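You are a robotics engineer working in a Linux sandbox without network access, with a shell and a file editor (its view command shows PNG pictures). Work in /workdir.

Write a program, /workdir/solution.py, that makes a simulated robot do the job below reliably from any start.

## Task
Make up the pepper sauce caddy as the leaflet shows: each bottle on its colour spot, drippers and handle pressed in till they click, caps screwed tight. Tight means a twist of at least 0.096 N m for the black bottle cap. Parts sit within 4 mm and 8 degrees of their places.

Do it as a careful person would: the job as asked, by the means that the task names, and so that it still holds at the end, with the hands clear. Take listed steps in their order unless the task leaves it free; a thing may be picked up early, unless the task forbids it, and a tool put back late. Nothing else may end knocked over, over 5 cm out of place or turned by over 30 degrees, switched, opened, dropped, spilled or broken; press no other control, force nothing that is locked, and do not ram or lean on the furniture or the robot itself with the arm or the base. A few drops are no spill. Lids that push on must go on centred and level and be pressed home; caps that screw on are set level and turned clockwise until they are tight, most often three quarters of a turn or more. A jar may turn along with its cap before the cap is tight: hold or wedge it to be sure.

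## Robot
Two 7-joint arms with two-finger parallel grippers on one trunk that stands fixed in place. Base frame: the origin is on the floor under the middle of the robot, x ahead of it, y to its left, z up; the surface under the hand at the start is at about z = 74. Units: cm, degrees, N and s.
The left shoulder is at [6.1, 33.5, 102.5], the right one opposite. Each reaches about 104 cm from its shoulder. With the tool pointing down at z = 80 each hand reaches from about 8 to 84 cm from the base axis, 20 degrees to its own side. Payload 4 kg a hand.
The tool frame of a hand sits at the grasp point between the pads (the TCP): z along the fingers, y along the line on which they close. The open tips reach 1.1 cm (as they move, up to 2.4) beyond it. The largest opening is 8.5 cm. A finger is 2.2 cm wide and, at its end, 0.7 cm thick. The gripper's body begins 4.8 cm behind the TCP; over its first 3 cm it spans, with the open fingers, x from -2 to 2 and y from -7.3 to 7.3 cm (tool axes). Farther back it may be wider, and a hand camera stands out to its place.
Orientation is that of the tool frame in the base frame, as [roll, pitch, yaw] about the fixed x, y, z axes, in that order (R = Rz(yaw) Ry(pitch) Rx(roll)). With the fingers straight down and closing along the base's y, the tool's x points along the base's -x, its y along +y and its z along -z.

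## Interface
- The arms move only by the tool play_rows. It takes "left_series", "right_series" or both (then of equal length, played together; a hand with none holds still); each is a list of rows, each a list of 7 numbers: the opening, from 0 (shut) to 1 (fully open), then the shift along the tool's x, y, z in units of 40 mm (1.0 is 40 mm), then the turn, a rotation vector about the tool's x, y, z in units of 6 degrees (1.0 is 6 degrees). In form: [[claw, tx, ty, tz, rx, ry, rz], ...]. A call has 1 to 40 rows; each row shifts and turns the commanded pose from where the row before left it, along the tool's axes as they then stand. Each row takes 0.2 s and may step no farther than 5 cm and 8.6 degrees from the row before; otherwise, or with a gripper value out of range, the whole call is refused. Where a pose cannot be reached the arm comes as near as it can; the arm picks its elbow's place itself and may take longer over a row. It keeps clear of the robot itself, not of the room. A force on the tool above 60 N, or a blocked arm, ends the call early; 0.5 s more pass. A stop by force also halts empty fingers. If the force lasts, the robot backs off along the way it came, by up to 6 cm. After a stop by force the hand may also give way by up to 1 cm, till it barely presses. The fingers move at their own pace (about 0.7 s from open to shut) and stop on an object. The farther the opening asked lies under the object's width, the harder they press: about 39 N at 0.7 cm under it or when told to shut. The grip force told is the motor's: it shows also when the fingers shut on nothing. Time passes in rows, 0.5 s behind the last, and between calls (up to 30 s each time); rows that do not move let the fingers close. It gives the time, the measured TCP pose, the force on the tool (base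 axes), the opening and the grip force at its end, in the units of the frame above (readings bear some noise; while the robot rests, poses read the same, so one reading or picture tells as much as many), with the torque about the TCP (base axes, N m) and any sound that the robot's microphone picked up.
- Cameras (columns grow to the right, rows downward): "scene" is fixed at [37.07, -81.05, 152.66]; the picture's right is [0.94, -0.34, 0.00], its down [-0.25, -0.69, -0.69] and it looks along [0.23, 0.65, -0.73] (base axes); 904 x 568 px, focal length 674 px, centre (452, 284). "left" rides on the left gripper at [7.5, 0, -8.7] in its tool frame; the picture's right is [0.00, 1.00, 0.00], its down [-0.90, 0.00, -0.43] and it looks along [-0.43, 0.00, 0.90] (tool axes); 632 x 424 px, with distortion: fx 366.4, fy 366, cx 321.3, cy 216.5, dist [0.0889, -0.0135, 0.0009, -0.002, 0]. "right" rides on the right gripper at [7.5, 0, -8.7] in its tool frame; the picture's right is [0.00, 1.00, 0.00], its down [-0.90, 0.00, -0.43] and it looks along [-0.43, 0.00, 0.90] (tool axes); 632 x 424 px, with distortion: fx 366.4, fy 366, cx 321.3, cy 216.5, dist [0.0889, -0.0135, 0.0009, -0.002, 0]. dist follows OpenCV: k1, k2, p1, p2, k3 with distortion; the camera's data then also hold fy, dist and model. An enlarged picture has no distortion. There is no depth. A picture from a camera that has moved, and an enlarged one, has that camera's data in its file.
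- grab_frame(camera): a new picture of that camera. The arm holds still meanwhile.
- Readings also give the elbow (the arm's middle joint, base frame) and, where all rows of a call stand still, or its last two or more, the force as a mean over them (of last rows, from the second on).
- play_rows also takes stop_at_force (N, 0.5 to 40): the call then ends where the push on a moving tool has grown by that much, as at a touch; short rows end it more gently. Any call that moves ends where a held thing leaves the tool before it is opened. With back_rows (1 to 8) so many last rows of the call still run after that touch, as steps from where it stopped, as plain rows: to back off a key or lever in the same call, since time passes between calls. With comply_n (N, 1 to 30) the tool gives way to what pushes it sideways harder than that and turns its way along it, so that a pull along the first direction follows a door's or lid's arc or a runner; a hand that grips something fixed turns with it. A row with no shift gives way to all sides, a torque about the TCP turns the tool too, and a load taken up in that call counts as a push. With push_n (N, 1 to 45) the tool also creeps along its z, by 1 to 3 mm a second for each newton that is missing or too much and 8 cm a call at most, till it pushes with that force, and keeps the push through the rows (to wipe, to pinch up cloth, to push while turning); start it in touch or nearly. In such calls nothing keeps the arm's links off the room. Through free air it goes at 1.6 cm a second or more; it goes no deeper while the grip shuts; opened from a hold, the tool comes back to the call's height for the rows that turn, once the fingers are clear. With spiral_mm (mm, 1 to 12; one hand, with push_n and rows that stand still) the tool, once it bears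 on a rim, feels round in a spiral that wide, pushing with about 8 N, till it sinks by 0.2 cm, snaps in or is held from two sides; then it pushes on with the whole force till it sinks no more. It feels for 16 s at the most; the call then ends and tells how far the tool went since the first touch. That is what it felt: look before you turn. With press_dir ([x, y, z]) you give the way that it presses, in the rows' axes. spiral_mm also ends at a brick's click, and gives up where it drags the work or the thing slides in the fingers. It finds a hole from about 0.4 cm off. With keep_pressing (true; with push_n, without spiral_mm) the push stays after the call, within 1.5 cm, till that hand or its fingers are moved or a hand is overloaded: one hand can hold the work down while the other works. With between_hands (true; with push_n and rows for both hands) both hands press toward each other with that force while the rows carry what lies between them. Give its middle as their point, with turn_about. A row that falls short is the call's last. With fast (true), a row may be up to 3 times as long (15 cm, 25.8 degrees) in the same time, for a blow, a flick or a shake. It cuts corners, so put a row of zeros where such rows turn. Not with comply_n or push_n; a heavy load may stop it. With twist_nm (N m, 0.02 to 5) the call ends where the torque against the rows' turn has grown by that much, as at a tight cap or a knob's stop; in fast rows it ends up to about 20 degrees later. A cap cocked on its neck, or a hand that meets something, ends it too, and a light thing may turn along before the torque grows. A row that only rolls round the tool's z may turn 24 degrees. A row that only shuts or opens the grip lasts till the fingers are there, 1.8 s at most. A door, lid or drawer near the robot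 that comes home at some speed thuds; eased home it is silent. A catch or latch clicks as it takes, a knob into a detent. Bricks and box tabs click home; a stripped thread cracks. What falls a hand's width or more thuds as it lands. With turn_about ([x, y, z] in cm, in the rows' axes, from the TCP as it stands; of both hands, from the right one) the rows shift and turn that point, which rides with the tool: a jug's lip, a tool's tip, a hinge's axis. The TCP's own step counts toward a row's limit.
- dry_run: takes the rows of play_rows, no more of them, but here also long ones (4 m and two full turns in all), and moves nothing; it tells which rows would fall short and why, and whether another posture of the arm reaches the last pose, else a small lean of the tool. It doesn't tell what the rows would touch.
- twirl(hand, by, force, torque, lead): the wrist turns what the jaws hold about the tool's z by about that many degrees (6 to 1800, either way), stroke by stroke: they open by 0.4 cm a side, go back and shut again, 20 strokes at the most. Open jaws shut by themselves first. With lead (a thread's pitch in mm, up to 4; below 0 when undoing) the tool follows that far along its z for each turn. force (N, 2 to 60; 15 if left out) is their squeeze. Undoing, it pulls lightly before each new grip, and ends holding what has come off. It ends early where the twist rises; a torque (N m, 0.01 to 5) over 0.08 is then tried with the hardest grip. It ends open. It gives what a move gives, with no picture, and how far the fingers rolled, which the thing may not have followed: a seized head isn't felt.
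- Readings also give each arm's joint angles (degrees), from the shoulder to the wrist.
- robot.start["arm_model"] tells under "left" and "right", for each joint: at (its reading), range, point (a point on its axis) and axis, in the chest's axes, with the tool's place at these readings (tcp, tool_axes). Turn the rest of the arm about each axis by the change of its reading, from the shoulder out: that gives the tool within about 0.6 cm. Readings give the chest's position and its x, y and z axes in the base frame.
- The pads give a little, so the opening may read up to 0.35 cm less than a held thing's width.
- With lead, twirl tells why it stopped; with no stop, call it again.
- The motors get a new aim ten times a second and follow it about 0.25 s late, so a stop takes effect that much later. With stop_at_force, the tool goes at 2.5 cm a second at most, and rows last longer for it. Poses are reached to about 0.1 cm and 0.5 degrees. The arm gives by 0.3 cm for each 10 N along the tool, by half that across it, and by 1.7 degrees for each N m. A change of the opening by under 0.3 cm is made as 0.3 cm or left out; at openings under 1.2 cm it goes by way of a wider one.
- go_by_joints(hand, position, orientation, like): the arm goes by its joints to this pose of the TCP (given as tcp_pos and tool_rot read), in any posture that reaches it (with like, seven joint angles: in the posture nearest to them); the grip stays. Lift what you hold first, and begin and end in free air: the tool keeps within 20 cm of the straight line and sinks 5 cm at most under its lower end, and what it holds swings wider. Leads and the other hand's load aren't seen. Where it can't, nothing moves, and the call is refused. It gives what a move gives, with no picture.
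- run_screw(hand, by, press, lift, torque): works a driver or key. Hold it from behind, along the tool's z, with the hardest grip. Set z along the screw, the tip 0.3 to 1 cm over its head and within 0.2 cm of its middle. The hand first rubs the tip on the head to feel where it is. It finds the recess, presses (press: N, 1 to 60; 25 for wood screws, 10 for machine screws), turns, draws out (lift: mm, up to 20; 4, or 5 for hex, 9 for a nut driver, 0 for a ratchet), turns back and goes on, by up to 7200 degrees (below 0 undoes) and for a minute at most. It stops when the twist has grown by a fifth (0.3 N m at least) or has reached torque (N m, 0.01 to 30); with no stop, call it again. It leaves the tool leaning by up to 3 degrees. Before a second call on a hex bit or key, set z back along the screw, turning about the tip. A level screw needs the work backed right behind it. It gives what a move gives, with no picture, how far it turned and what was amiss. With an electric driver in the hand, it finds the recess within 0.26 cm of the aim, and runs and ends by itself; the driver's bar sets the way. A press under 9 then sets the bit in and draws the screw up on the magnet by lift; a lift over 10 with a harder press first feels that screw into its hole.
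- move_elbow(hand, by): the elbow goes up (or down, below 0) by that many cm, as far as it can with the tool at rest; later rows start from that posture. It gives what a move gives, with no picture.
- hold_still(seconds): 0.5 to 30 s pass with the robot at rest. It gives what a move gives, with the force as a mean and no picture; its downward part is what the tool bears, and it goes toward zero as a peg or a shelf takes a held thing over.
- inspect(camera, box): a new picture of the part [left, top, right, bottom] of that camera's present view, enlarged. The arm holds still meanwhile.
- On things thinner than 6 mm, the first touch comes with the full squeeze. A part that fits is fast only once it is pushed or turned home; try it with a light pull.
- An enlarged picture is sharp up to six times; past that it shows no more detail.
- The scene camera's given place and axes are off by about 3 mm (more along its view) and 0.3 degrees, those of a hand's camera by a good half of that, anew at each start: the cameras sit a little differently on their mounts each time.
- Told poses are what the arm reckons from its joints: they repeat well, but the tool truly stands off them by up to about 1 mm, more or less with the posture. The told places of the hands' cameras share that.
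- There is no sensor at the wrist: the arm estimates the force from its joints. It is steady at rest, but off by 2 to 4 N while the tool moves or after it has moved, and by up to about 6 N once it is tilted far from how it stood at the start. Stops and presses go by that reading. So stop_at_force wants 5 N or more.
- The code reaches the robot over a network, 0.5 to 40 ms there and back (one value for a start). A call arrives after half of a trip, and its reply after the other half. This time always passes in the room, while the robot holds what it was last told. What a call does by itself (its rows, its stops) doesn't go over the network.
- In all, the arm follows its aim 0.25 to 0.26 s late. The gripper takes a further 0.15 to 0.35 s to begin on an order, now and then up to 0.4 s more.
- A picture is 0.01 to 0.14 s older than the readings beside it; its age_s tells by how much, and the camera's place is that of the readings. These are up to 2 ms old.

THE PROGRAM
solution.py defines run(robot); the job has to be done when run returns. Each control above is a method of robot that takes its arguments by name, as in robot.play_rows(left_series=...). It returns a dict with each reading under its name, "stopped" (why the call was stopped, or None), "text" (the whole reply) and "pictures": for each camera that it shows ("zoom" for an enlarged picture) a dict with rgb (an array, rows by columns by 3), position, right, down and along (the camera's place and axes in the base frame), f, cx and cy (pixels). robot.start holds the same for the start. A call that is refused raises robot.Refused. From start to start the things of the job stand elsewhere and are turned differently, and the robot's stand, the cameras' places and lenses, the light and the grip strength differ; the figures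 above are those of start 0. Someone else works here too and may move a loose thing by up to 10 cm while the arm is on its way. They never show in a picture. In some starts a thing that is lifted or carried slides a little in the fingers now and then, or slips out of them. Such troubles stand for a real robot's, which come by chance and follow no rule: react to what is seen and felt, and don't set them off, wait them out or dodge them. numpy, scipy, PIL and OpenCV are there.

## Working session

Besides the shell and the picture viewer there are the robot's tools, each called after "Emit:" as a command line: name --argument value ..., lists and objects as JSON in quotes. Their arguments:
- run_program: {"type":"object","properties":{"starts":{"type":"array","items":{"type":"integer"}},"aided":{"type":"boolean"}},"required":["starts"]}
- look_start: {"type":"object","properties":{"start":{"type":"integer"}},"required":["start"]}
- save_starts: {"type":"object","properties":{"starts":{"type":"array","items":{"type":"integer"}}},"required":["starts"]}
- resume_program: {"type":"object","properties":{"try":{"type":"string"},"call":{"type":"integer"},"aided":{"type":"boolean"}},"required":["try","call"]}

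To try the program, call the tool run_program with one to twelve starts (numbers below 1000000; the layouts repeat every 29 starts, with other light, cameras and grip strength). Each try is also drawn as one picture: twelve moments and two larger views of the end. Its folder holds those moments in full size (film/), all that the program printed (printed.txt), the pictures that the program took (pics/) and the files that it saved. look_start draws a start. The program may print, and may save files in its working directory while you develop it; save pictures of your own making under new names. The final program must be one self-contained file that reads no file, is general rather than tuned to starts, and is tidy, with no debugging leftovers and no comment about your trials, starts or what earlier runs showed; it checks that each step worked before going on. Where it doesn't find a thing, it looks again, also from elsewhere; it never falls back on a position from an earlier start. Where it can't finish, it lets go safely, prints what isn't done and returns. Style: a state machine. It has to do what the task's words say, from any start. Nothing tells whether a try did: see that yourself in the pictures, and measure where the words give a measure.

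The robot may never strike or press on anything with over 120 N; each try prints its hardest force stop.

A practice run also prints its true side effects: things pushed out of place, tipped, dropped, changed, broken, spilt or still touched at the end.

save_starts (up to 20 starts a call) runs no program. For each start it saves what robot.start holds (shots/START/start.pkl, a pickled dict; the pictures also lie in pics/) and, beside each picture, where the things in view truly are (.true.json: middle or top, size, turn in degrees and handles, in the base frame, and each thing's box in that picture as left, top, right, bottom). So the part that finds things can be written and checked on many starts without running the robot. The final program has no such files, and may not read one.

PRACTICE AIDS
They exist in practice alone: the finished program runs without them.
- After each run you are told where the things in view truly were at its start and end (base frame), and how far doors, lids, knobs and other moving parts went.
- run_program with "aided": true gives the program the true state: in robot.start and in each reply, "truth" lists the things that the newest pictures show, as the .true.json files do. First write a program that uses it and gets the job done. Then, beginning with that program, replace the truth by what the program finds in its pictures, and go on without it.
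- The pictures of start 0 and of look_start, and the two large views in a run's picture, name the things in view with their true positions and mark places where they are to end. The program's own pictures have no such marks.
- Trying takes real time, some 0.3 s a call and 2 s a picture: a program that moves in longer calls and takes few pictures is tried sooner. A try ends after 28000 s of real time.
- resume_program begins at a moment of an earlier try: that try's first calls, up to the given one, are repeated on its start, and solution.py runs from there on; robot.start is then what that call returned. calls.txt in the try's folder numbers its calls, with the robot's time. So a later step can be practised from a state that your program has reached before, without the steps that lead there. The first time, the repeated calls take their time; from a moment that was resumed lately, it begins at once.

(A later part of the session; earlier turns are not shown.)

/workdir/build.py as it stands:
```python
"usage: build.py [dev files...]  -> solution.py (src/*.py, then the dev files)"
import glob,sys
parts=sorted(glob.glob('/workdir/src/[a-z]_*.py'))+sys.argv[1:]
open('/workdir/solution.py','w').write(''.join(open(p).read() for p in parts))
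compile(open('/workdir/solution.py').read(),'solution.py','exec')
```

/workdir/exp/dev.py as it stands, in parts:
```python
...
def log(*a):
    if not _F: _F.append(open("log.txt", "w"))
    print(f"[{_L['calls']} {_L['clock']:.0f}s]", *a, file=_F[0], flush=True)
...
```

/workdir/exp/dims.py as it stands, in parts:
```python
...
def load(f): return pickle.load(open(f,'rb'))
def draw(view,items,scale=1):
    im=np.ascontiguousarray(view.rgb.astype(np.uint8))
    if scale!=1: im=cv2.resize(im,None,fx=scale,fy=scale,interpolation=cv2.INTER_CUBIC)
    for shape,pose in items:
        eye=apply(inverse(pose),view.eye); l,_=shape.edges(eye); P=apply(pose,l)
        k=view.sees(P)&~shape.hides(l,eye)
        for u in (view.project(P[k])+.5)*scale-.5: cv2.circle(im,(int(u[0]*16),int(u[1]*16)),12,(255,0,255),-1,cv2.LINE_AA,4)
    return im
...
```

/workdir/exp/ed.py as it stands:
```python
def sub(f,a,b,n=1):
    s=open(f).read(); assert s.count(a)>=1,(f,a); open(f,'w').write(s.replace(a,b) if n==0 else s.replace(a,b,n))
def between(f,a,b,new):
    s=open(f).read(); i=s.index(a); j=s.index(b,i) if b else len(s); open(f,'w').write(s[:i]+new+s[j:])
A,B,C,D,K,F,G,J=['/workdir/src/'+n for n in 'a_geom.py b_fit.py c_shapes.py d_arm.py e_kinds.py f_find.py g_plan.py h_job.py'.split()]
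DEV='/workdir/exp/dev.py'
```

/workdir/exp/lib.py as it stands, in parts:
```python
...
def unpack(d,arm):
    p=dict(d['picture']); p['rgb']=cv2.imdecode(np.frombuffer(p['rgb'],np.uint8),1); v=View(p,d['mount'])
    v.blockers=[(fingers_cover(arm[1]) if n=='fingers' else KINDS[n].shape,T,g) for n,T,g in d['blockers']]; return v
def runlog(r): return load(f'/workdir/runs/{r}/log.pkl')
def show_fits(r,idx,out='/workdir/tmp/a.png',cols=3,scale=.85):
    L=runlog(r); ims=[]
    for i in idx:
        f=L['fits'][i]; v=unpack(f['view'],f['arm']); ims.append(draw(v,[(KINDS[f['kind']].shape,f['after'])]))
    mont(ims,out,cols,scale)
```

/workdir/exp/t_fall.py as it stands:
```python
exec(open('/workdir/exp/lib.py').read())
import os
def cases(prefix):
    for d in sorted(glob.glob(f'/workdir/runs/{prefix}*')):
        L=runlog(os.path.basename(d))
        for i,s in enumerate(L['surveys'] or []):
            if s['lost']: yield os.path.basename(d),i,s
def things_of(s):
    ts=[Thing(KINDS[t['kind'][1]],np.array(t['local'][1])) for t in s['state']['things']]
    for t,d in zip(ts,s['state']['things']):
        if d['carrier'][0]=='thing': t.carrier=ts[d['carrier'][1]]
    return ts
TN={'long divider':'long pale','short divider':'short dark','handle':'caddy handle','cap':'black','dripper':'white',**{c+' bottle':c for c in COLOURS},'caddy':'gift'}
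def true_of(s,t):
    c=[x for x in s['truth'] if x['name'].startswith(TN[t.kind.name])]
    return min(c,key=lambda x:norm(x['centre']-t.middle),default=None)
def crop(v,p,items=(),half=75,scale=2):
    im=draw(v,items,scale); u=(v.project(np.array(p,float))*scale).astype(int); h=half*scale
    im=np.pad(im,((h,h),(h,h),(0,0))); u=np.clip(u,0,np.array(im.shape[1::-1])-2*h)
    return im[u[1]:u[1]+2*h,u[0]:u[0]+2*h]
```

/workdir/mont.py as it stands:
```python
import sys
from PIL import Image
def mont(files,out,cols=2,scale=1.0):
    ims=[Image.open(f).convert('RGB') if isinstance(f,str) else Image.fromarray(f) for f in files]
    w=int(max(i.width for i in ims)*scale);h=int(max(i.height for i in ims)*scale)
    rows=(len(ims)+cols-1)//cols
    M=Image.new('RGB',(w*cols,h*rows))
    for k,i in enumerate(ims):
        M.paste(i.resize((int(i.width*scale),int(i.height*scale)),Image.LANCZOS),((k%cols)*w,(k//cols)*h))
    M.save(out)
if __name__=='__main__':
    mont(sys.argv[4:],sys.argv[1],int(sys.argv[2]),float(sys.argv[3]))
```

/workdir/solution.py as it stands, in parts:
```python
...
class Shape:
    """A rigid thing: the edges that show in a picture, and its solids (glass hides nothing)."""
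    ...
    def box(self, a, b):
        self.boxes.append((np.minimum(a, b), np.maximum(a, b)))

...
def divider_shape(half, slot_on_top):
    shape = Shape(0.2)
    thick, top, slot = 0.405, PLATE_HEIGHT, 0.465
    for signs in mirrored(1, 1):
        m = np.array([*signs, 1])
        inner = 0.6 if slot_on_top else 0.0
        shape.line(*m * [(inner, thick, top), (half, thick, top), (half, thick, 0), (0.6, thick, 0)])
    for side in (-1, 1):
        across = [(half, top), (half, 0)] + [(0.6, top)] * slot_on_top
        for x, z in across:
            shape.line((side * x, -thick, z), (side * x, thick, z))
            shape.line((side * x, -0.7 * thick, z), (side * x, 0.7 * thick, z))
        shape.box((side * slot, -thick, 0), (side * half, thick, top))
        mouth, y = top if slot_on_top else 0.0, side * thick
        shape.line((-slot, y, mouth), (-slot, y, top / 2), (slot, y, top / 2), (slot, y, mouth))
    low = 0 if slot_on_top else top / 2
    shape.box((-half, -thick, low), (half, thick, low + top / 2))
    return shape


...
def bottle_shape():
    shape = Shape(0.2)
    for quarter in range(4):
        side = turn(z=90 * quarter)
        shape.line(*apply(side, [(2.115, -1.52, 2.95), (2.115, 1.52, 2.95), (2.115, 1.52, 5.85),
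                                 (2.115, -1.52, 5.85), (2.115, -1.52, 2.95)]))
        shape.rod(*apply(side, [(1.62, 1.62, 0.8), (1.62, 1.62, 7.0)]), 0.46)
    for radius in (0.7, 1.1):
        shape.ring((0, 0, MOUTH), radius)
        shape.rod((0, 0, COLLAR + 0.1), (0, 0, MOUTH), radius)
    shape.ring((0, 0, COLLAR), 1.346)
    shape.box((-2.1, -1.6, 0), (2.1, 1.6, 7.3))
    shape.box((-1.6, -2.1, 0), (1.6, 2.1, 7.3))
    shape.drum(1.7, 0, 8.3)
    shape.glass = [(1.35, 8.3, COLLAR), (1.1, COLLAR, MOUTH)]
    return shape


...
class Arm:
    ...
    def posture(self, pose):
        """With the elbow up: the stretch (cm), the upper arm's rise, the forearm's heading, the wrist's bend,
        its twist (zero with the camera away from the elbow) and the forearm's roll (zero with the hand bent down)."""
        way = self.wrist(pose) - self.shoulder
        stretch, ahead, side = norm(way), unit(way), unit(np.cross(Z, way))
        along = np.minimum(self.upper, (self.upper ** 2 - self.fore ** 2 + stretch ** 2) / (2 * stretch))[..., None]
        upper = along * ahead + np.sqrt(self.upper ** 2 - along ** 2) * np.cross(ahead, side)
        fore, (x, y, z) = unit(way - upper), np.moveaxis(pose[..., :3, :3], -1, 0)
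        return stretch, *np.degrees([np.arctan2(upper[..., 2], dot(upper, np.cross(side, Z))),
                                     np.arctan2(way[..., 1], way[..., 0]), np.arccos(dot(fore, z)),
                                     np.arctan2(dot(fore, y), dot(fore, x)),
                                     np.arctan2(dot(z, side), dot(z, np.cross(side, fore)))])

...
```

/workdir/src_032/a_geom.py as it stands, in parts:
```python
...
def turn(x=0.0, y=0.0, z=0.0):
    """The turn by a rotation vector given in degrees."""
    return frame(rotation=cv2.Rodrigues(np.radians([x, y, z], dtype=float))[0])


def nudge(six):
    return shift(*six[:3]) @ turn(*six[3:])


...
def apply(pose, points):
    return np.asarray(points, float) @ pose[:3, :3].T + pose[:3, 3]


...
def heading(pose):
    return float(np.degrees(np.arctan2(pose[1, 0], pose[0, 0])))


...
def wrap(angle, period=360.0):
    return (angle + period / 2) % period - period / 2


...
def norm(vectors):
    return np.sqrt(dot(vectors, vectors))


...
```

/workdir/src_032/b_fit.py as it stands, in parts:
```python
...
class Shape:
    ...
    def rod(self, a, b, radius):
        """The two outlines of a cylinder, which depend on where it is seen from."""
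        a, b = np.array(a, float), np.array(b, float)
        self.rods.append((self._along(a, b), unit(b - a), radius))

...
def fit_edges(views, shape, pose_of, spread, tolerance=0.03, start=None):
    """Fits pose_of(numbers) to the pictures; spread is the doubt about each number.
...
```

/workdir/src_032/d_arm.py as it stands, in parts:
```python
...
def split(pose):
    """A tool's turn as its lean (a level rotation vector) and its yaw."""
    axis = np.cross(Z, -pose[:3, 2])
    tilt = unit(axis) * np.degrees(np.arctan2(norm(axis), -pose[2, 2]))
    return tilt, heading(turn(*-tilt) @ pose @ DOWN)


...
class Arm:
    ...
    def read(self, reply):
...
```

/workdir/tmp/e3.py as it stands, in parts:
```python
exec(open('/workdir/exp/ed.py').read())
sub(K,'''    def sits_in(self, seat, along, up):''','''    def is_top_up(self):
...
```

```bash
cd /workdir; cat > exp/t_sh.py <<'E'
exec(open('/workdir/exp/lib.py').read())
import glob,os
base=bottle_shape
def mk(z0,r=0.46,c=1.62):
    s=base()
    for q in range(4): s.rod(*apply(turn(z=90*q),[(c,-c+0.2,z0),(c,c-0.2,z0)]),r)
    return s
shapes={'none':base(),**{z:mk(z) for z in (6.6,6.8,6.9,7.0,7.1,7.3)}}
res={k:[] for k in shapes}
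for r in sorted(glob.glob('/workdir/runs/032_*'))[:6]:
    L=load(r+'/log.pkl')
    for i,f in enumerate(L['fits']):
        if 'bottle' not in f['kind']: continue
        v=unpack(f['view'],f['arm'])
        for k,s in shapes.items():
            n,sup,_=fit_edges([v],s,lambda n:f['after']@nudge(n),[.1,.1,.06,.01,.01,1])
            res[k].append([sup,*n])
for k in res:
    a=np.array(res[k]); print(k,len(a),a[:,0].mean().round(3),np.percentile(a[:,0],[5,25,50]),a[:,1:].std(0),a[:,3].mean())
E
python3 exp/t_sh.py; python3 - <<'E'
exec(open('/workdir/exp/lib.py').read())
show_fits('032_start309',[17,18,26],cols=3,scale=.8)
print(runlog('032_start309')['fits'][17].keys())
E
```

```text
none 108 0.701 [0.62 0.66 0.7 ] [0.   0.   0.01 0.   0.   0.2 ] 0.00040600512774664234
6.6 108 0.702 [0.63 0.66 0.71] [0.   0.   0.01 0.   0.   0.2 ] -4.656284822953756e-06
6.8 108 0.702 [0.63 0.66 0.71] [0.   0.   0.01 0.   0.   0.2 ] 2.1427816274460476e-05
6.9 108 0.702 [0.63 0.66 0.71] [0.   0.   0.01 0.   0.   0.2 ] 6.741946042117502e-05
7.0 108 0.702 [0.63 0.66 0.71] [0.   0.   0.01 0.   0.   0.2 ] 7.915254859621651e-05
7.1 108 0.699 [0.62 0.66 0.7 ] [0.   0.   0.01 0.   0.   0.2 ] -0.0007021276131161289
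7.3 108 0.661 [0.58 0.63 0.66] [0.   0.   0.02 0.   0.   0.24] -0.007337677422855121
dict_keys(['tag', 'call', 'state', 'kind', 'before', 'after', 'support', 'view', 'arm', 'truth'])
```

View /workdir/tmp/a.png

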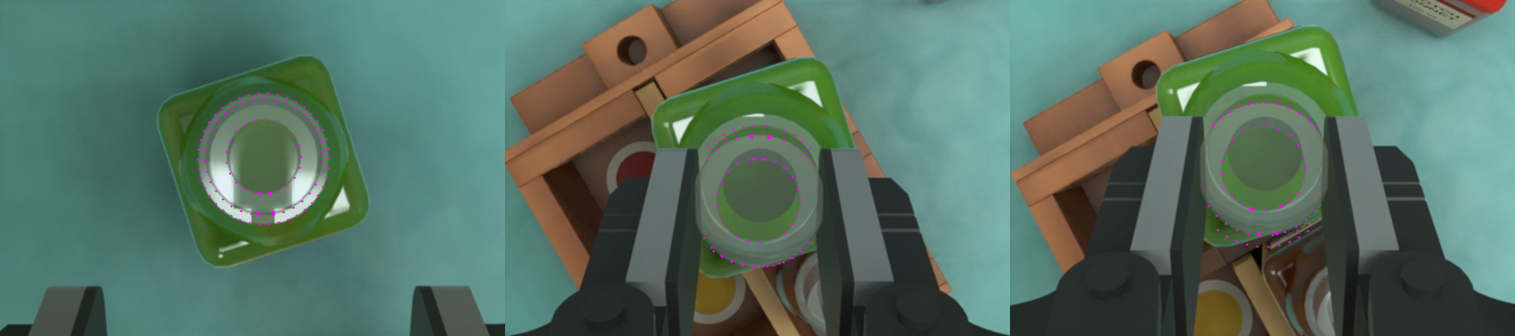

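```bash
cd /workdir; cat > exp/t_sh.py <<'E'
exec(open('/workdir/exp/lib.py').read())
import glob,os
from multiprocessing import Pool
base=bottle_shape
def mk(z0,r=0.46,c=1.62):
    s=base()
    s.boxes=[(lo,np.array([hi[0],hi[1],z0])) for lo,hi in s.boxes]
    for q in range(4): s.rod(*apply(turn(z=90*q),[(c,-c+0.1,z0),(c,c-0.1,z0)]),r)
    return s
shapes={'none':base(),**{z:mk(z) for z in (6.8,7.0,7.2,7.3,7.4,7.5,7.6)}}
def job(r):
    res={k:[] for k in shapes}
    L=load(r+'/log.pkl')
    for i,f in enumerate(L['fits']):
        if 'bottle' not in f['kind']: continue
        v=unpack(f['view'],f['arm'])
        for k,s in shapes.items():
            n,sup,_=fit_edges([v],s,lambda n:f['after']@nudge(n),[.1,.1,.06,.01,.01,1])
            res[k].append([sup,*n])
    return res
with Pool(4) as p: R=p.map(job,sorted(glob.glob('/workdir/runs/032_*')))
np.set_printoptions(precision=3)
for k in shapes:
    a=np.vstack([r[k] for r in R]); print(k,len(a),a[:,0].mean().round(3),np.percentile(a[:,0],[0,5,25,50]),a[:,1:].std(0),a[:,3].mean())
E
nproc; time python3 exp/t_sh.py
```

```text
2
none 227 0.7 [0.167 0.596 0.659 0.707] [0.002 0.003 0.01  0.001 0.001 0.194] -0.00034097168310921126
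6.8 227 0.664 [0.143 0.542 0.634 0.669] [0.004 0.004 0.015 0.001 0.001 0.444] 0.0040139746938912604
7.0 227 0.685 [0.143 0.549 0.654 0.696] [0.004 0.004 0.018 0.001 0.001 0.431] 0.004637974410814643
7.2 227 0.667 [0.148 0.539 0.633 0.677] [0.004 0.004 0.02  0.001 0.001 0.357] -0.013806963443754377
7.3 227 0.652 [0.144 0.515 0.621 0.66 ] [0.004 0.004 0.018 0.001 0.001 0.284] -0.008700736865070958
7.4 227 0.647 [0.145 0.512 0.619 0.652] [0.003 0.003 0.015 0.001 0.001 0.274] -0.004861538576944411
7.5 227 0.645 [0.144 0.512 0.613 0.653] [0.004 0.004 0.015 0.001 0.001 0.253] -0.0034688042329524007
7.6 227 0.644 [0.148 0.513 0.606 0.646] [0.003 0.003 0.014 0.001 0.001 0.253] -0.0030676019290797607
real	0m47.676s
user	1m28.274s
sys	0m0.638s
```

```bash
cd /workdir; sed -i "s/^shapes=.*/shapes={'none':base(),**{a:mk(*a) for a in ((7.0,.46,1.62),(7.0,.5,1.6),(6.9,.5,1.6),(7.05,.46,1.62),(6.95,.48,1.62),(7.0,.48,1.62),(7.1,.46,1.62),(7.0,.44,1.62))}}/" exp/t_sh.py; python3 exp/t_sh.py; cat > exp/t_sh2.py <<'E'
exec(open('/workdir/exp/t_sh.py').read().split('shapes=')[0])
s=mk(7.0); L=runlog('032_start309'); ims=[]
for i in (17,18,26):
    f=L['fits'][i]; v=unpack(f['view'],f['arm'])
    fits=[fit_edges([v],s,lambda n:f['before']@turn(z=a)@nudge(n),[.3,.3,.06,.01,.01,4.4])+(a,) for a in (0,-13,13)]
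    print([(round(x[1],2),x[0][5].round(1)+x[3]) for x in fits])
    n,sup,_,a=max(fits,key=lambda x:x[1])
    ims.append(draw(v,[(s,f['before']@turn(z=a)@nudge(n))]))
bs=[i for i,f in enumerate(L['fits']) if 'bottle' in f['kind']]
for i in bs[:3]:
    f=L['fits'][i]; v=unpack(f['view'],f['arm']); ims.append(draw(v,[(s,f['after'])]))
mont(ims,'/workdir/tmp/a.png',3,.9)
E
python3 exp/t_sh2.py
```

```text
none 227 0.7 [0.167 0.596 0.659 0.707] [0.002 0.003 0.01  0.001 0.001 0.194] -0.00034097168310921126
(7.0, 0.46, 1.62) 227 0.685 [0.143 0.549 0.654 0.696] [0.004 0.004 0.018 0.001 0.001 0.431] 0.004637974410814643
(7.0, 0.5, 1.6) 227 0.67 [0.139 0.537 0.632 0.681] [0.005 0.006 0.019 0.001 0.001 0.346] -0.004622119677796356
(6.9, 0.5, 1.6) 227 0.662 [0.137 0.537 0.626 0.671] [0.004 0.005 0.017 0.001 0.001 0.376] 0.003575426908944405
(7.05, 0.46, 1.62) 227 0.688 [0.145 0.547 0.656 0.697] [0.004 0.004 0.018 0.001 0.001 0.418] 0.00041207518743356327
(6.95, 0.48, 1.62) 227 0.667 [0.137 0.533 0.628 0.675] [0.004 0.005 0.016 0.001 0.001 0.363] 0.0006584663093008394
(7.0, 0.48, 1.62) 227 0.669 [0.138 0.54  0.63  0.678] [0.005 0.006 0.019 0.001 0.001 0.345] -0.004386931631911077
(7.1, 0.46, 1.62) 227 0.685 [0.146 0.549 0.652 0.695] [0.004 0.004 0.018 0.001 0.001 0.4  ] -0.00650408580436716
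(7.0, 0.44, 1.62) 227 0.681 [0.143 0.549 0.649 0.689] [0.003 0.004 0.016 0.001 0.001 0.516] 0.0085008483636417
[(0.73, np.float64(-12.6)), (0.73, np.float64(-12.8)), (0.5, np.float64(7.9))]
[(0.58, np.float64(-12.8)), (0.57, np.float64(-13.3)), (0.49, np.float64(12.1))]
[(0.5, np.float64(-1.4)), (0.54, np.float64(-12.3)), (0.54, np.float64(11.1))]
```

View /workdir/tmp/a.png

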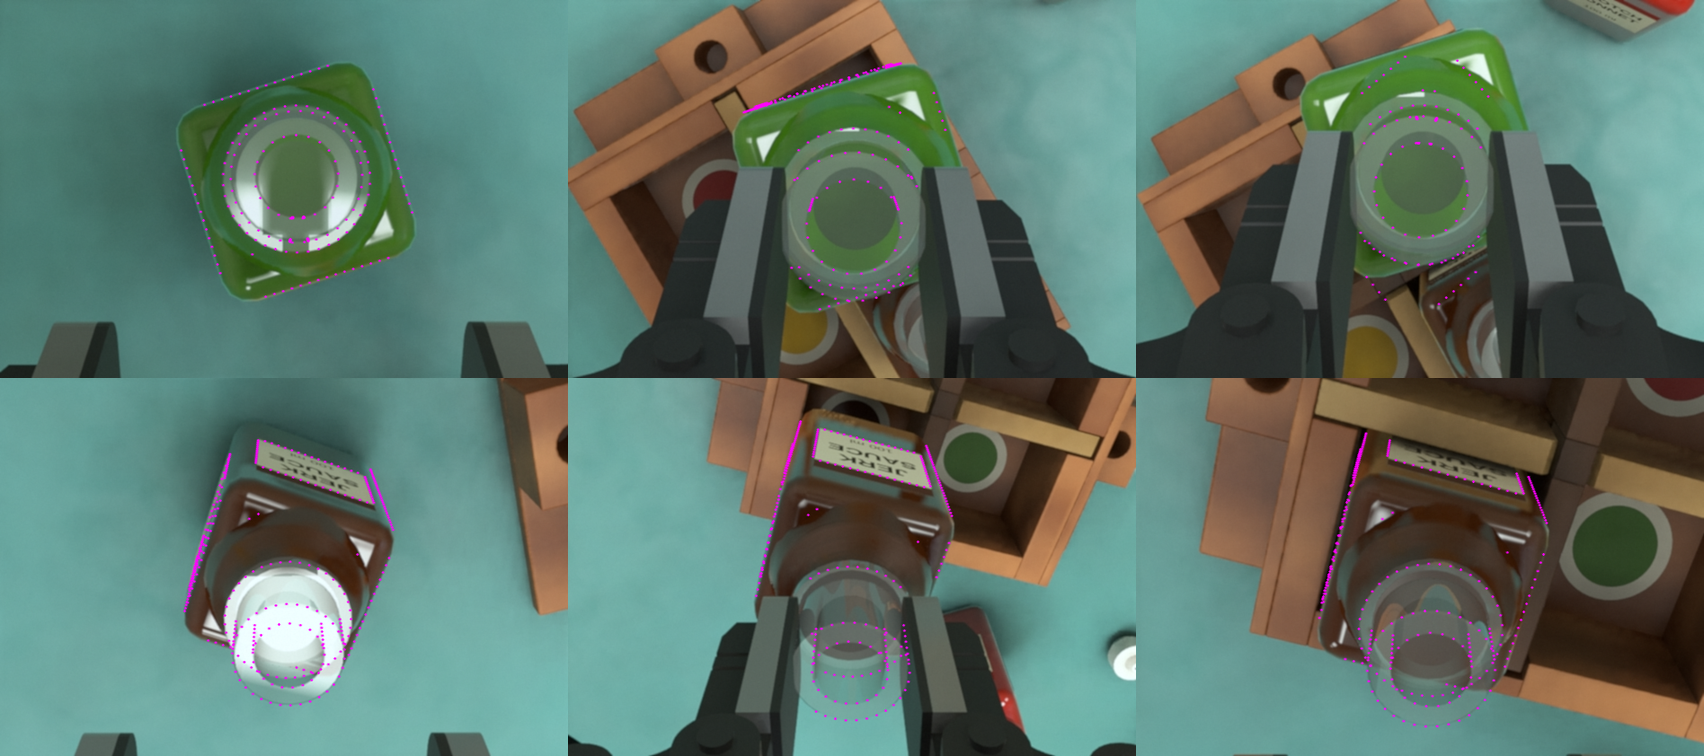

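```bash
cd /workdir; cat exp/dev.py | head -70; ls exp
```

```text
# ---------------- development logging only ----------------
import pickle, traceback, time
np.set_printoptions(precision=2, suppress=True, linewidth=200)
_L = dict(calls=0, clock=0, truth=[], fits=[], job=None, seen=set(), states=[])
_F = []
def log(*a):
    if not _F: _F.append(open("log.txt", "w"))
    print(f"[{_L['calls']} {_L['clock']:.0f}s]", *a, file=_F[0], flush=True)
_STD = ("clock", "left_", "right_", "chest", "left joints", "right joints")
_read = Arm.read
def _rd(self, reply):
    _read(self, reply); self.force = np.array(reply[self.side + "_ft_force"])
Arm.read = _rd
_call = Arm.call
def call(self, control, **k):
    _L["calls"] += 1
    r = _call(self, control, **k)
    _L["clock"] = r.get("clock", _L["clock"])
    _L["g"] = r.get(self.side + "_grasp_force", _L.get("g"))
    if "truth" in r: _L["truth"] = r["truth"]
    if _L["state"] == "tighten": _L.setdefault("tz", []).append(self.twist)
    if control == "dry_run":
        if "short" in r["text"]: log("    dry_run", r["text"][:300])
    elif control not in ("inspect", "grab_frame"):
        extra = [l for l in r["text"].split("\n") if not l.startswith(_STD)]
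        opts = {a: b for a, b in k.items() if "series" not in a and a not in ("hand", "press_dir", "position", "orientation", "like")}
        extra = [l for l in extra if not l.startswith("stopped in")]
        if extra or r["stopped"] or control != "play_rows" or ("push_n" in opts and _L["state"] != "tighten"):
            off = self.pose[:3, 3] - self.aim[:3, 3]
            log("    ", control, opts, "off", off, "F", self.force, "T", np.array(r[self.side + "_ft_torque"]), "w", self.width, "|", r["stopped"], "|", " / ".join(extra)[:400])
    return r
Arm.call = call
_NAMES = {id(k.shape): k.name for k in [CADDY, RACK, STRIP, LEAFLET, LONG, SHORT, HANDLE, DRIPPER, CAP, *BOTTLES.values()]}
_View_init = View.__init__
def _vi(self, picture, mount=np.eye(4)):
    _View_init(self, picture, mount); self.picture, self.mount = picture, mount
View.__init__ = _vi
def _pack(v):
    p = dict(v.picture); p["rgb"] = cv2.imencode(".png", p["rgb"])[1].tobytes()
    return dict(picture=p, mount=v.mount, blockers=[(_NAMES.get(id(s), "fingers"), T, g) for s, T, g in v.blockers])
_look = Arm.look
def look(self, points=None):
    v = _look(self, points); v.arm = (self.pose, self.width); _L["view"] = v; return v
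Arm.look = look
def _true_of(pose):
    best = None
    for t in _L["truth"]:
        d = np.array([t["centre"][0], t["centre"][1], t["foot_top_z"][0]]) - pose[:3, 3]
        if best is None or norm(d) < norm(best[0]): best = (d, t)
    return "" if best is None else f"true {best[1]['name'][:9]} d{best[0]} yaw{wrap(best[1]['yaw'] - heading(pose), 90):.0f} tilt{best[1]['tilt']}"
def _true_mid(thing):
    t = min(_L["truth"], key=lambda t: norm(t["centre"] - thing.middle), default=None)
    return "" if t is None else f"true {t['name'][:9]} d{t['centre'] - thing.middle} tilt{t['tilt']}"
def _six(d): return np.concatenate([d[:3, 3], rotation_vector(d)])
def _keep(tag, thing, before, after, support):
    v = _L["view"]
    _L["fits"].append(dict(tag=tag, call=_L["calls"], state=_L["state"], kind=thing.kind.name, before=before, after=after, support=support, view=_pack(v), arm=v.arm, truth=_L["truth"]))
_sight = Job.sight
def sight(self, thing, *a, **k):
    before = thing.pose; r = _sight(self, thing, *a, **k)
    log(f"   #{len(_L['fits'])} see {thing.kind.name} sup {r[0]:.2f}", _six(inverse(before) @ r[1]), _true_of(r[1]))
    _keep("see", thing, before, r[1], r[0]); return r
Job.sight = sight
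_sl = Job.sight_load
def sight_load(self, *a, **k):
    part = self.arm.held; before = part.local; r = _sl(self, *a, **k); T = self.arm.pose
    d = np.concatenate([r[1][:3, 3] - before[:3, 3], rotation_vector(r[1] @ inverse(before))])
    log(f"   #{len(_L['fits'])} load {part.kind.name} sup {r[0]:.2f}", d, _true_of(T @ r[1]))
base.py
bias.py
caps.py
d_div.py
d_div2.py
data.py
dev.py
dims.py
drop.py
drop3.py
drops1.py
drops2.py
e1.py
e2.py
e3.py
ed.py
fake.py
lib.py
replay.py
s1.py
short.py
sim.py
slides.py
t_203.py
t_24.py
t_att.py
t_att2.py
t_cal.py
t_cov.py
t_cov2.py
t_cov3.py
t_cov4.py
t_cov5.py
t_dr.py
t_dry.py
t_fall.py
t_fall2.py
t_false.py
t_find.py
t_g.py
t_grab.py
t_load.py
t_load2.py
t_load3.py
t_mem.py
t_ortho.py
t_park.py
t_post.py
t_push.py
t_rack.py
t_sh.py
t_sh2.py
t_stand.py
t_sup.py
t_survey.py
t_swing.py
t_tip.py
t_v.py
tq.py
vis0.py
```

```bash
cd /workdir; cat > exp/t_sh3.py <<'E'
exec(open('/workdir/exp/t_sh.py').read().split('shapes=')[0])
shapes={'none':base(),'new':mk(7.05)}
def job(r):
    out=[]
    L=load(r+'/log.pkl')
    for i,f in enumerate(L['fits']):
        if 'bottle' not in f['kind'] or f['tag']!='see': continue
        v=unpack(f['view'],f['arm'])
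        t=min(f['truth'],key=lambda t:norm(np.array(t['centre'][:2])-f['after'][:2,3])+10*('sauce' not in t['name']))
        row=[r[-8:],i,f['state']]
        for k,s in shapes.items():
            sp={'approach':[.3,.3,.06,.01,.01,4.4],'check':[.12,.12,.15,.5,.5,1.]}.get(f['state'],[.15,.15,.06,.01,.01,1.])
            n,sup,_=fit_edges([v],s,lambda n:f['before']@nudge(n),sp); P=f['before']@nudge(n)
            row+=[sup,norm(np.array(t['centre'][:2])-P[:2,3]),wrap(t['yaw']-heading(P),90)]
        out.append(row)
    return out
with Pool(2) as p: R=sum(p.map(job,sorted(glob.glob('/workdir/runs/032_*'))+sorted(glob.glob('/workdir/runs/030_*'))),[])
for st in ('approach','check','aim'):
    a=np.array([r[3:] for r in R if r[2]==st and r[4]<1]); 
    print(st,len(a)); print(' med',np.median(abs(a),0)); print(' p90',np.percentile(abs(a),90,axis=0)); print(' min',abs(a).min(0)); print(' max',abs(a).max(0))
for r in R:
    if min(r[3],r[6])<.56 and r[4]<1: print(r[:3],np.array(r[3:]))
E
python3 exp/t_sh3.py; cat exp/t_survey.py; cat exp/t_fall2.py | head -40
```

```text
approach 49
 med [0.65 0.15 0.31 0.66 0.15 0.28]
 p90 [0.75 0.21 2.08 0.74 0.22 0.75]
 min [0.5  0.04 0.01 0.46 0.04 0.  ]
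 max [ 0.82  0.26 17.99  0.82  0.26 18.07]
check 48
 med [0.73 0.17 0.34 0.73 0.17 0.36]
 p90 [0.79 0.25 0.89 0.78 0.25 0.84]
 min [0.62 0.02 0.   0.62 0.02 0.  ]
 max [0.88 0.31 4.22 0.9  0.32 1.55]
aim 48
 med [0.72 0.22 0.63 0.72 0.22 0.6 ]
 p90 [0.78 0.26 1.6  0.77 0.26 1.1 ]
 min [0.3  0.01 0.01 0.61 0.01 0.01]
 max [0.82 0.32 4.55 0.81 0.32 2.33]
['start298', 41, 'approach'] [0.53 0.17 0.3  0.54 0.17 0.26]
['start305', 14, 'approach'] [ 0.53  0.11 -2.13  0.57  0.12 -1.6 ]
['start308', 22, 'approach'] [  0.5    0.16 -17.99   0.46   0.16 -18.07]
['start309', 13, 'approach'] [ 0.51  0.24 -1.73  0.52  0.24 -1.55]
['start310', 14, 'approach'] [ 0.56  0.2  -0.28  0.58  0.19 -0.21]
['start310', 44, 'aim'] [ 0.3   0.32  0.01  0.71  0.28 -0.01]
exec(open('/workdir/exp/lib.py').read())
import time,os
for d in sorted(sum([glob.glob(f'/workdir/runs/{p}*') for p in sys.argv[1:]],[])):
    r=os.path.basename(d)
    if not os.path.exists(d+'/log.pkl'): continue
    s=runlog(r)['surveys'][0]; sv=Survey([unpack(*v) for v in s['views']]); tr=list(truth(int(r.split('start')[1])%29)); o=[]; t0=time.time()
    for k in [LEAFLET, CADDY, RACK, STRIP, *list(BOTTLES.values())[::-1]] + [CAP] * 4 + [DRIPPER] * 4:
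        p=sv.find(k)
        if p is None: o.append('NONE '+k.name); continue
        sv.explain(Thing(k,p)); T=[tpose(t) for t in tr if NAME.get(t['name']) is k]
        if k is CADDY: c=Thing(k,p)
        if T: t=min(T,key=lambda t:apart(t,p)); o.append(f"{k.name[:2]}{apart(t,p):.1f}")
    print(r,' '.join(o),[tuple(np.sign(v[:2]).astype(int).tolist()) for v in sv.spots(c).values()],f'{time.time()-t0:.0f}s',flush=True)
exec(open('/workdir/exp/t_fall.py').read())
import time
FIX={'start87':nudge([0.13,0.1,0.63,-0.02,-0.01,-0.03])}
ENDS={'022_start71':dict(centre=np.array([56.6,32.2,75.6]),tilt=125)}
for spec in sys.argv[1:]:
  pre,_,idx=spec.partition(':')
  for n,(r,i,s) in enumerate(cases(pre)):
    if idx and str(n) not in idx.split(','): continue
    ts=things_of(s); t=ts[s['lost'][-1]]; tr=true_of(s,t) or ENDS.get(r)
    if tr is None: continue
    if r.endswith('start87'):
        for v in s['views']:
            if abs(v[0]['mount'][1,3]-.38)<.02: v[0]['mount']=FIX['start87']
    t0=time.time(); views=[unpack(*v) for v in s['views']]
    L=Lookout(views,[x for x in ts if not x.rests_on(t) and x.carrier is not None or x.carrier is None and x is not t],'dark wood' if t.kind is SHORT else 'solid')
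    rates=[]; r0=L.rate
    def rate(*a):
        x=r0(*a); rates.append(x); return x
    L.rate=rate
    rack=[x for x in ts if x.kind is RACK][0]
    p=L.locate(t,[rack.pose@IN_RACK[t.kind]@shift(z=1)@turn(x=a)@shift(z=-1) for a in ((0,-7,7) if t.kind is HANDLE else (0,))] if t.kind in IN_RACK else []) if t.kind.rests else L.find(t.kind)
    err=lambda p:norm(apply(p,t.kind.middle)-tr['centre'])
    print(r,n,t.kind.name,f"{time.time()-t0:.0f}s tilt {tr['tilt']} ->",'none' if p is None else f"{err(p):.2f} t{np.degrees(np.arccos(p[2,2])):.0f}",f"first {[(round(float(x[0]),2),round(float(err(x[1])),1)) for x in rates[:1]]} right {max([x[0] for x in rates if err(x[1])<=.6],default=0):.2f}",'wrong',f"{max([x[0] for x in rates if err(x[1])>1],default=0):.2f}",flush=True)
    if p is not None and t.kind in DIVIDERS:
        pickle.dump((t.kind.name,p,s['views']),open(f'/workdir/tmp/div_{r}_{n}.pkl','wb'))
```

```bash
cd /workdir; python3 - <<'E'
exec(open('exp/ed.py').read())
sub(C,'''    shape = Shape(0.2)
    for quarter in range(4):
        side = turn(z=90 * quarter)''','''    shape, shoulder = Shape(0.2), 7.05
    for quarter in range(4):
        side = turn(z=90 * quarter)''')
sub(C,'''        shape.rod(*apply(side, [(1.62, 1.62, 0.8), (1.62, 1.62, 7.0)]), 0.46)
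''','''        shape.rod(*apply(side, [(1.62, 1.62, 0.8), (1.62, 1.62, shoulder)]), 0.46)
        shape.rod(*apply(side, [(1.62, -1.52, shoulder), (1.62, 1.52, shoulder)]), 0.46)
''')
sub(C,'''(2.1, 1.6, 7.3))
    shape.box((-1.6, -2.1, 0), (1.6, 2.1, 7.3))''','''(2.1, 1.6, shoulder))
    shape.box((-1.6, -2.1, 0), (1.6, 2.1, shoulder))''')
sub(D,'''        along = np.minimum(self.upper, (self.upper ** 2 - self.fore ** 2 + stretch ** 2) / (2 * stretch))[..., None]
''','''        along = (self.upper ** 2 - self.fore ** 2 + stretch ** 2) / (2 * stretch)
        along = np.clip(along, -self.upper, self.upper)[..., None]
''')
E
python3 build.py; awk 'length>120' solution.py | head; (timeout 500 python3 exp/t_survey.py 032_start30 > tmp/sv.txt 2>&1 &) ; timeout 500 python3 exp/fake.py 0 | tail -8; sleep 20; cat tmp/sv.txt; ls runs | tail -50 | tr '\n' ' '
```

```text
0 cad:l0/0.0/0.0->[ 42. -10.] lon:l0/0.6/0.4 sho:l0/0.3/2.2 bro:l12/0.3/0.0 gre:l0/0.0/0.0 yel:l0/0.0/0.0 red:l0/0.0/0.0 dri:r0/0.0/0.0 dri:r0/0.0/0.1 dri:r10/0.2/0.0 dri:r10/0.3/0.0 cap:r0/0.0/0.0 cap:r0/0.2/0.0 cap:r0/0.0/0.0 cap:r0/0.3/0.0 han:l20/1.3/0.0 rows 482s cpu 8
032_start300 ca0.1 ra0.0 re0.1 ye0.1 gr0.1 br0.1 ca0.1 ca0.0 ca0.1 ca0.1 dr0.2 dr0.0 dr0.1 dr0.2 [(-1, -1), (1, -1), (-1, 1), (1, 1)] 16s
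Traceback (most recent call last):
  File "/workdir/exp/t_survey.py", line 6, in <module>
    s=runlog(r)['surveys'][0]; sv=Survey([unpack(*v) for v in s['views']]); tr=list(truth(int(r.split('start')[1])%29)); o=[]; t0=time.time()
                                                                                    ~~~~~^^^^^^^^^^^^^^^^^^^^^^^^^^^^^
  File "<string>", line 12, in truth
FileNotFoundError: [Errno 2] No such file or directory: '/workdir/shots/15/pics/000_scene.true.json'
028_start241 028_start242 028_start244 028_start246 029_start15 029_start16 029_start17 029_start18 029_start19 029_start20 029_start21 029_start22 029_start23 029_start24 030_start24 030_start261 030_start44 030_start45 030_start46 030_start47 030_start48 030_start49 030_start50 030_start51 030_start52 030_start53 031_start45 031_start46 031_start47 031_start48 031_start51 031_start72 031_start73 031_start75 031_start77 031_start79 031_start80 031_start82 032_start298 032_start300 032_start305 032_start306 032_start307 032_start308 032_start309 032_start310 032_start311 032_start312 032_start313 032_start314 
```

Emit:
save_starts --starts '[15,16,17,18,19,20,21,22,23,24]'

```text
shots/15: start.pkl, pics/000_scene.true.json, pics/000_right.true.json, pics/000_left.true.json
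shots/16: start.pkl, pics/000_scene.true.json, pics/000_right.true.json, pics/000_left.true.json
shots/17: start.pkl, pics/000_scene.true.json, pics/000_right.true.json, pics/000_left.true.json
shots/18: start.pkl, pics/000_scene.true.json, pics/000_right.true.json, pics/000_left.true.json
shots/19: start.pkl, pics/000_scene.true.json, pics/000_right.true.json, pics/000_left.true.json
shots/20: start.pkl, pics/000_scene.true.json, pics/000_right.true.json, pics/000_left.true.json
shots/21: start.pkl, pics/000_scene.true.json, pics/000_right.true.json, pics/000_left.true.json
shots/22: start.pkl, pics/000_scene.true.json, pics/000_right.true.json, pics/000_left.true.json
shots/23: start.pkl, pics/000_scene.true.json, pics/000_right.true.json, pics/000_left.true.json
shots/24: start.pkl, pics/000_scene.true.json, pics/000_right.true.json, pics/000_left.true.json
```

```bash
cd /workdir; (timeout 560 python3 exp/t_survey.py 032_start30 > tmp/sv.txt 2>&1 &) ; timeout 560 python3 exp/t_survey.py 032_start31 032_start298; sleep 25; cat tmp/sv.txt; cat exp/t_fall.py | head -30; for r in runs/02[2-8]_*/log.txt; do n=$(grep -c -E "relocate.*bottle|lost.*bottle" $r); [ $n -gt 0 ] && echo $r $n; done | head -30
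```

```text
032_start298 ca0.2 ra0.1 re0.1 ye0.0 gr0.1 br0.0 ca0.0 ca0.1 ca0.2 ca0.1 dr0.1 dr0.0 dr0.1 dr0.1 [(-1, -1), (1, -1), (-1, 1), (1, 1)] 18s
032_start310 ca0.1 ra0.2 re0.2 ye0.2 gr0.1 br0.1 ca0.1 ca0.2 ca0.1 ca0.1 dr0.2 dr0.1 dr0.1 dr0.2 [(-1, -1), (1, -1), (-1, 1), (1, 1)] 19s
032_start311 ca0.1 ra0.1 re0.2 ye0.1 gr0.2 br0.1 ca0.1 ca0.1 ca0.2 ca0.0 dr0.0 dr0.1 dr0.1 dr0.1 [(1, 1), (-1, 1), (1, -1), (-1, -1)] 17s
032_start312 ca0.1 ra0.1 re0.1 ye0.1 gr0.1 br0.1 ca0.2 ca0.0 ca0.2 ca0.1 dr0.0 dr0.1 dr0.1 dr0.2 [(1, 1), (-1, 1), (1, -1), (-1, -1)] 17s
032_start313 ca0.1 ra0.1 re0.2 ye0.1 gr0.3 br0.2 ca0.2 ca0.2 ca0.2 ca0.1 dr0.1 dr0.1 dr0.1 dr0.1 [(1, 1), (-1, 1), (1, -1), (-1, -1)] 18s
032_start314 ca0.2 ra0.1 re0.1 ye0.0 gr0.1 br0.1 ca0.3 ca0.2 ca0.1 ca0.2 dr0.2 dr0.2 dr0.1 dr0.1 [(1, 1), (-1, 1), (1, -1), (-1, -1)] 20s
032_start300 ca0.1 ra0.0 re0.1 ye0.1 gr0.1 br0.1 ca0.1 ca0.0 ca0.1 ca0.1 dr0.2 dr0.0 dr0.1 dr0.2 [(-1, -1), (1, -1), (-1, 1), (1, 1)] 17s
032_start305 ca0.1 ra0.2 re0.1 ye0.1 gr0.1 br0.0 ca0.1 ca0.1 ca0.0 ca0.0 dr0.0 dr0.2 dr0.0 dr0.2 [(1, 1), (-1, 1), (1, -1), (-1, -1)] 18s
032_start306 ca0.0 ra0.1 re0.1 ye0.1 gr0.1 br0.1 ca0.1 ca0.1 ca0.1 ca0.1 dr0.2 dr0.1 dr0.1 dr0.1 [(-1, -1), (1, -1), (-1, 1), (1, 1)] 17s
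032_start307 ca0.1 ra0.2 re0.3 ye0.2 gr0.2 br0.2 ca0.1 ca0.1 ca0.2 ca0.2 dr0.2 dr0.2 dr0.2 dr0.2 [(1, 1), (-1, 1), (1, -1), (-1, -1)] 18s
032_start308 ca0.1 ra0.2 re0.2 ye0.1 gr0.1 br0.2 ca0.1 ca0.2 ca0.1 ca0.1 dr0.2 dr0.3 dr0.1 dr0.1 [(-1, -1), (1, -1), (-1, 1), (1, 1)] 17s
032_start309 ca0.2 ra0.4 re0.0 ye0.1 gr0.3 br0.1 ca0.3 ca0.2 ca0.2 ca0.1 dr0.1 dr0.1 dr0.1 dr0.2 [(1, 1), (-1, 1), (1, -1), (-1, -1)] 19s
exec(open('/workdir/exp/lib.py').read())
import os
def cases(prefix):
    for d in sorted(glob.glob(f'/workdir/runs/{prefix}*')):
        L=runlog(os.path.basename(d))
        for i,s in enumerate(L['surveys'] or []):
            if s['lost']: yield os.path.basename(d),i,s
def things_of(s):
    ts=[Thing(KINDS[t['kind'][1]],np.array(t['local'][1])) for t in s['state']['things']]
    for t,d in zip(ts,s['state']['things']):
        if d['carrier'][0]=='thing': t.carrier=ts[d['carrier'][1]]
    return ts
TN={'long divider':'long pale','short divider':'short dark','handle':'caddy handle','cap':'black','dripper':'white',**{c+' bottle':c for c in COLOURS},'caddy':'gift'}
def true_of(s,t):
    c=[x for x in s['truth'] if x['name'].startswith(TN[t.kind.name])]
    return min(c,key=lambda x:norm(x['centre']-t.middle),default=None)
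def crop(v,p,items=(),half=75,scale=2):
    im=draw(v,items,scale); u=(v.project(np.array(p,float))*scale).astype(int); h=half*scale
    im=np.pad(im,((h,h),(h,h),(0,0))); u=np.clip(u,0,np.array(im.shape[1::-1])-2*h)
    return im[u[1]:u[1]+2*h,u[0]:u[0]+2*h]
```

```bash
cd /workdir; cat > exp/t_bf.py <<'E'
exec(open('/workdir/exp/t_fall.py').read())
out=[]
for pre in ['021','022','023','024','025','026','027','028','030','032']:
    idx=[]
    try:
        for n,(r,i,s) in enumerate(cases(pre)):
            k=s['state']['things'][s['lost'][-1]]['kind'][1]
            if 'bottle' in k: idx.append(str(n))
    except Exception as e: pass
    if idx: out.append(pre+':'+','.join(idx))
print(' '.join(out))
E
S=$(python3 exp/t_bf.py); echo $S; timeout 500 python3 exp/t_fall2.py $S
```

```text
021:1,2,7,8,9,12,13,14,17,18,19,20,21,22,26,27,28 027:2 028:3,4 032:3
021_start66 1 green bottle 21s tilt 0 -> 0.10 t0 first [(0.2, 0.1)] right 0.22 wrong 0.00
021_start66 2 yellow bottle 20s tilt 0 -> 0.21 t0 first [(0.22, 0.2)] right 0.25 wrong 0.00
021_start67 7 green bottle 21s tilt 90 -> 0.07 t91 first [(0.14, 0.2)] right 0.22 wrong 0.15
021_start67 8 green bottle 21s tilt 0 -> 0.13 t0 first [(0.26, 0.1)] right 0.27 wrong 0.00
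021_start67 9 yellow bottle 20s tilt 0 -> 0.12 t0 first [(0.32, 0.1)] right 0.33 wrong 0.00
021_start68 12 brown bottle 20s tilt 0 -> 0.09 t0 first [(0.25, 0.1)] right 0.27 wrong 0.00
021_start68 13 green bottle 19s tilt 90 -> 0.12 t90 first [(0.21, 0.1)] right 0.21 wrong 0.14
021_start68 14 yellow bottle 13s tilt 90 -> 0.10 t90 first [(0.22, 0.1)] right 0.22 wrong 0.16
021_start69 17 brown bottle 13s tilt 90 -> 0.12 t89 first [(0.19, 0.1)] right 0.19 wrong 0.13
021_start69 18 brown bottle 14s tilt 90 -> 0.19 t89 first [(0.2, 0.2)] right 0.20 wrong 0.15
021_start69 19 brown bottle 14s tilt 90 -> 0.21 t89 first [(0.21, 0.3)] right 0.22 wrong 0.11
021_start69 20 brown bottle 21s tilt 90 -> 0.33 t95 first [(0.22, 0.4)] right 0.22 wrong 0.16
021_start69 21 green bottle 13s tilt 90 -> 0.08 t90 first [(0.19, 0.0)] right 0.19 wrong 0.14
021_start69 22 yellow bottle 13s tilt 90 -> 0.16 t90 first [(0.16, 0.1)] right 0.16 wrong 0.13
021_start70 26 brown bottle 13s tilt 0 -> 0.02 t0 first [(0.26, 0.0)] right 0.27 wrong 0.00
021_start70 27 green bottle 14s tilt 0 -> 0.04 t0 first [(0.25, 0.0)] right 0.27 wrong 0.00
021_start70 28 yellow bottle 13s tilt 90 -> 0.07 t90 first [(0.26, 0.1)] right 0.26 wrong 0.17
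027_start203 2 yellow bottle 14s tilt 0 -> 0.08 t0 first [(0.26, 0.1)] right 0.28 wrong 0.00
028_start241 3 yellow bottle 15s tilt 0 -> 0.13 t0 first [(0.28, 0.1)] right 0.29 wrong 0.00
028_start244 4 red bottle 15s tilt 0 -> 0.16 t0 first [(0.27, 0.2)] right 0.29 wrong 0.00
032_start309 3 green bottle 16s tilt 0 -> 0.16 t0 first [(0.19, 0.2)] right 0.19 wrong 0.00
```

```bash
cd /workdir; rm -rf src_033; cp -r src src_033; python3 build.py exp/dev.py
```

```text
(no output)
```

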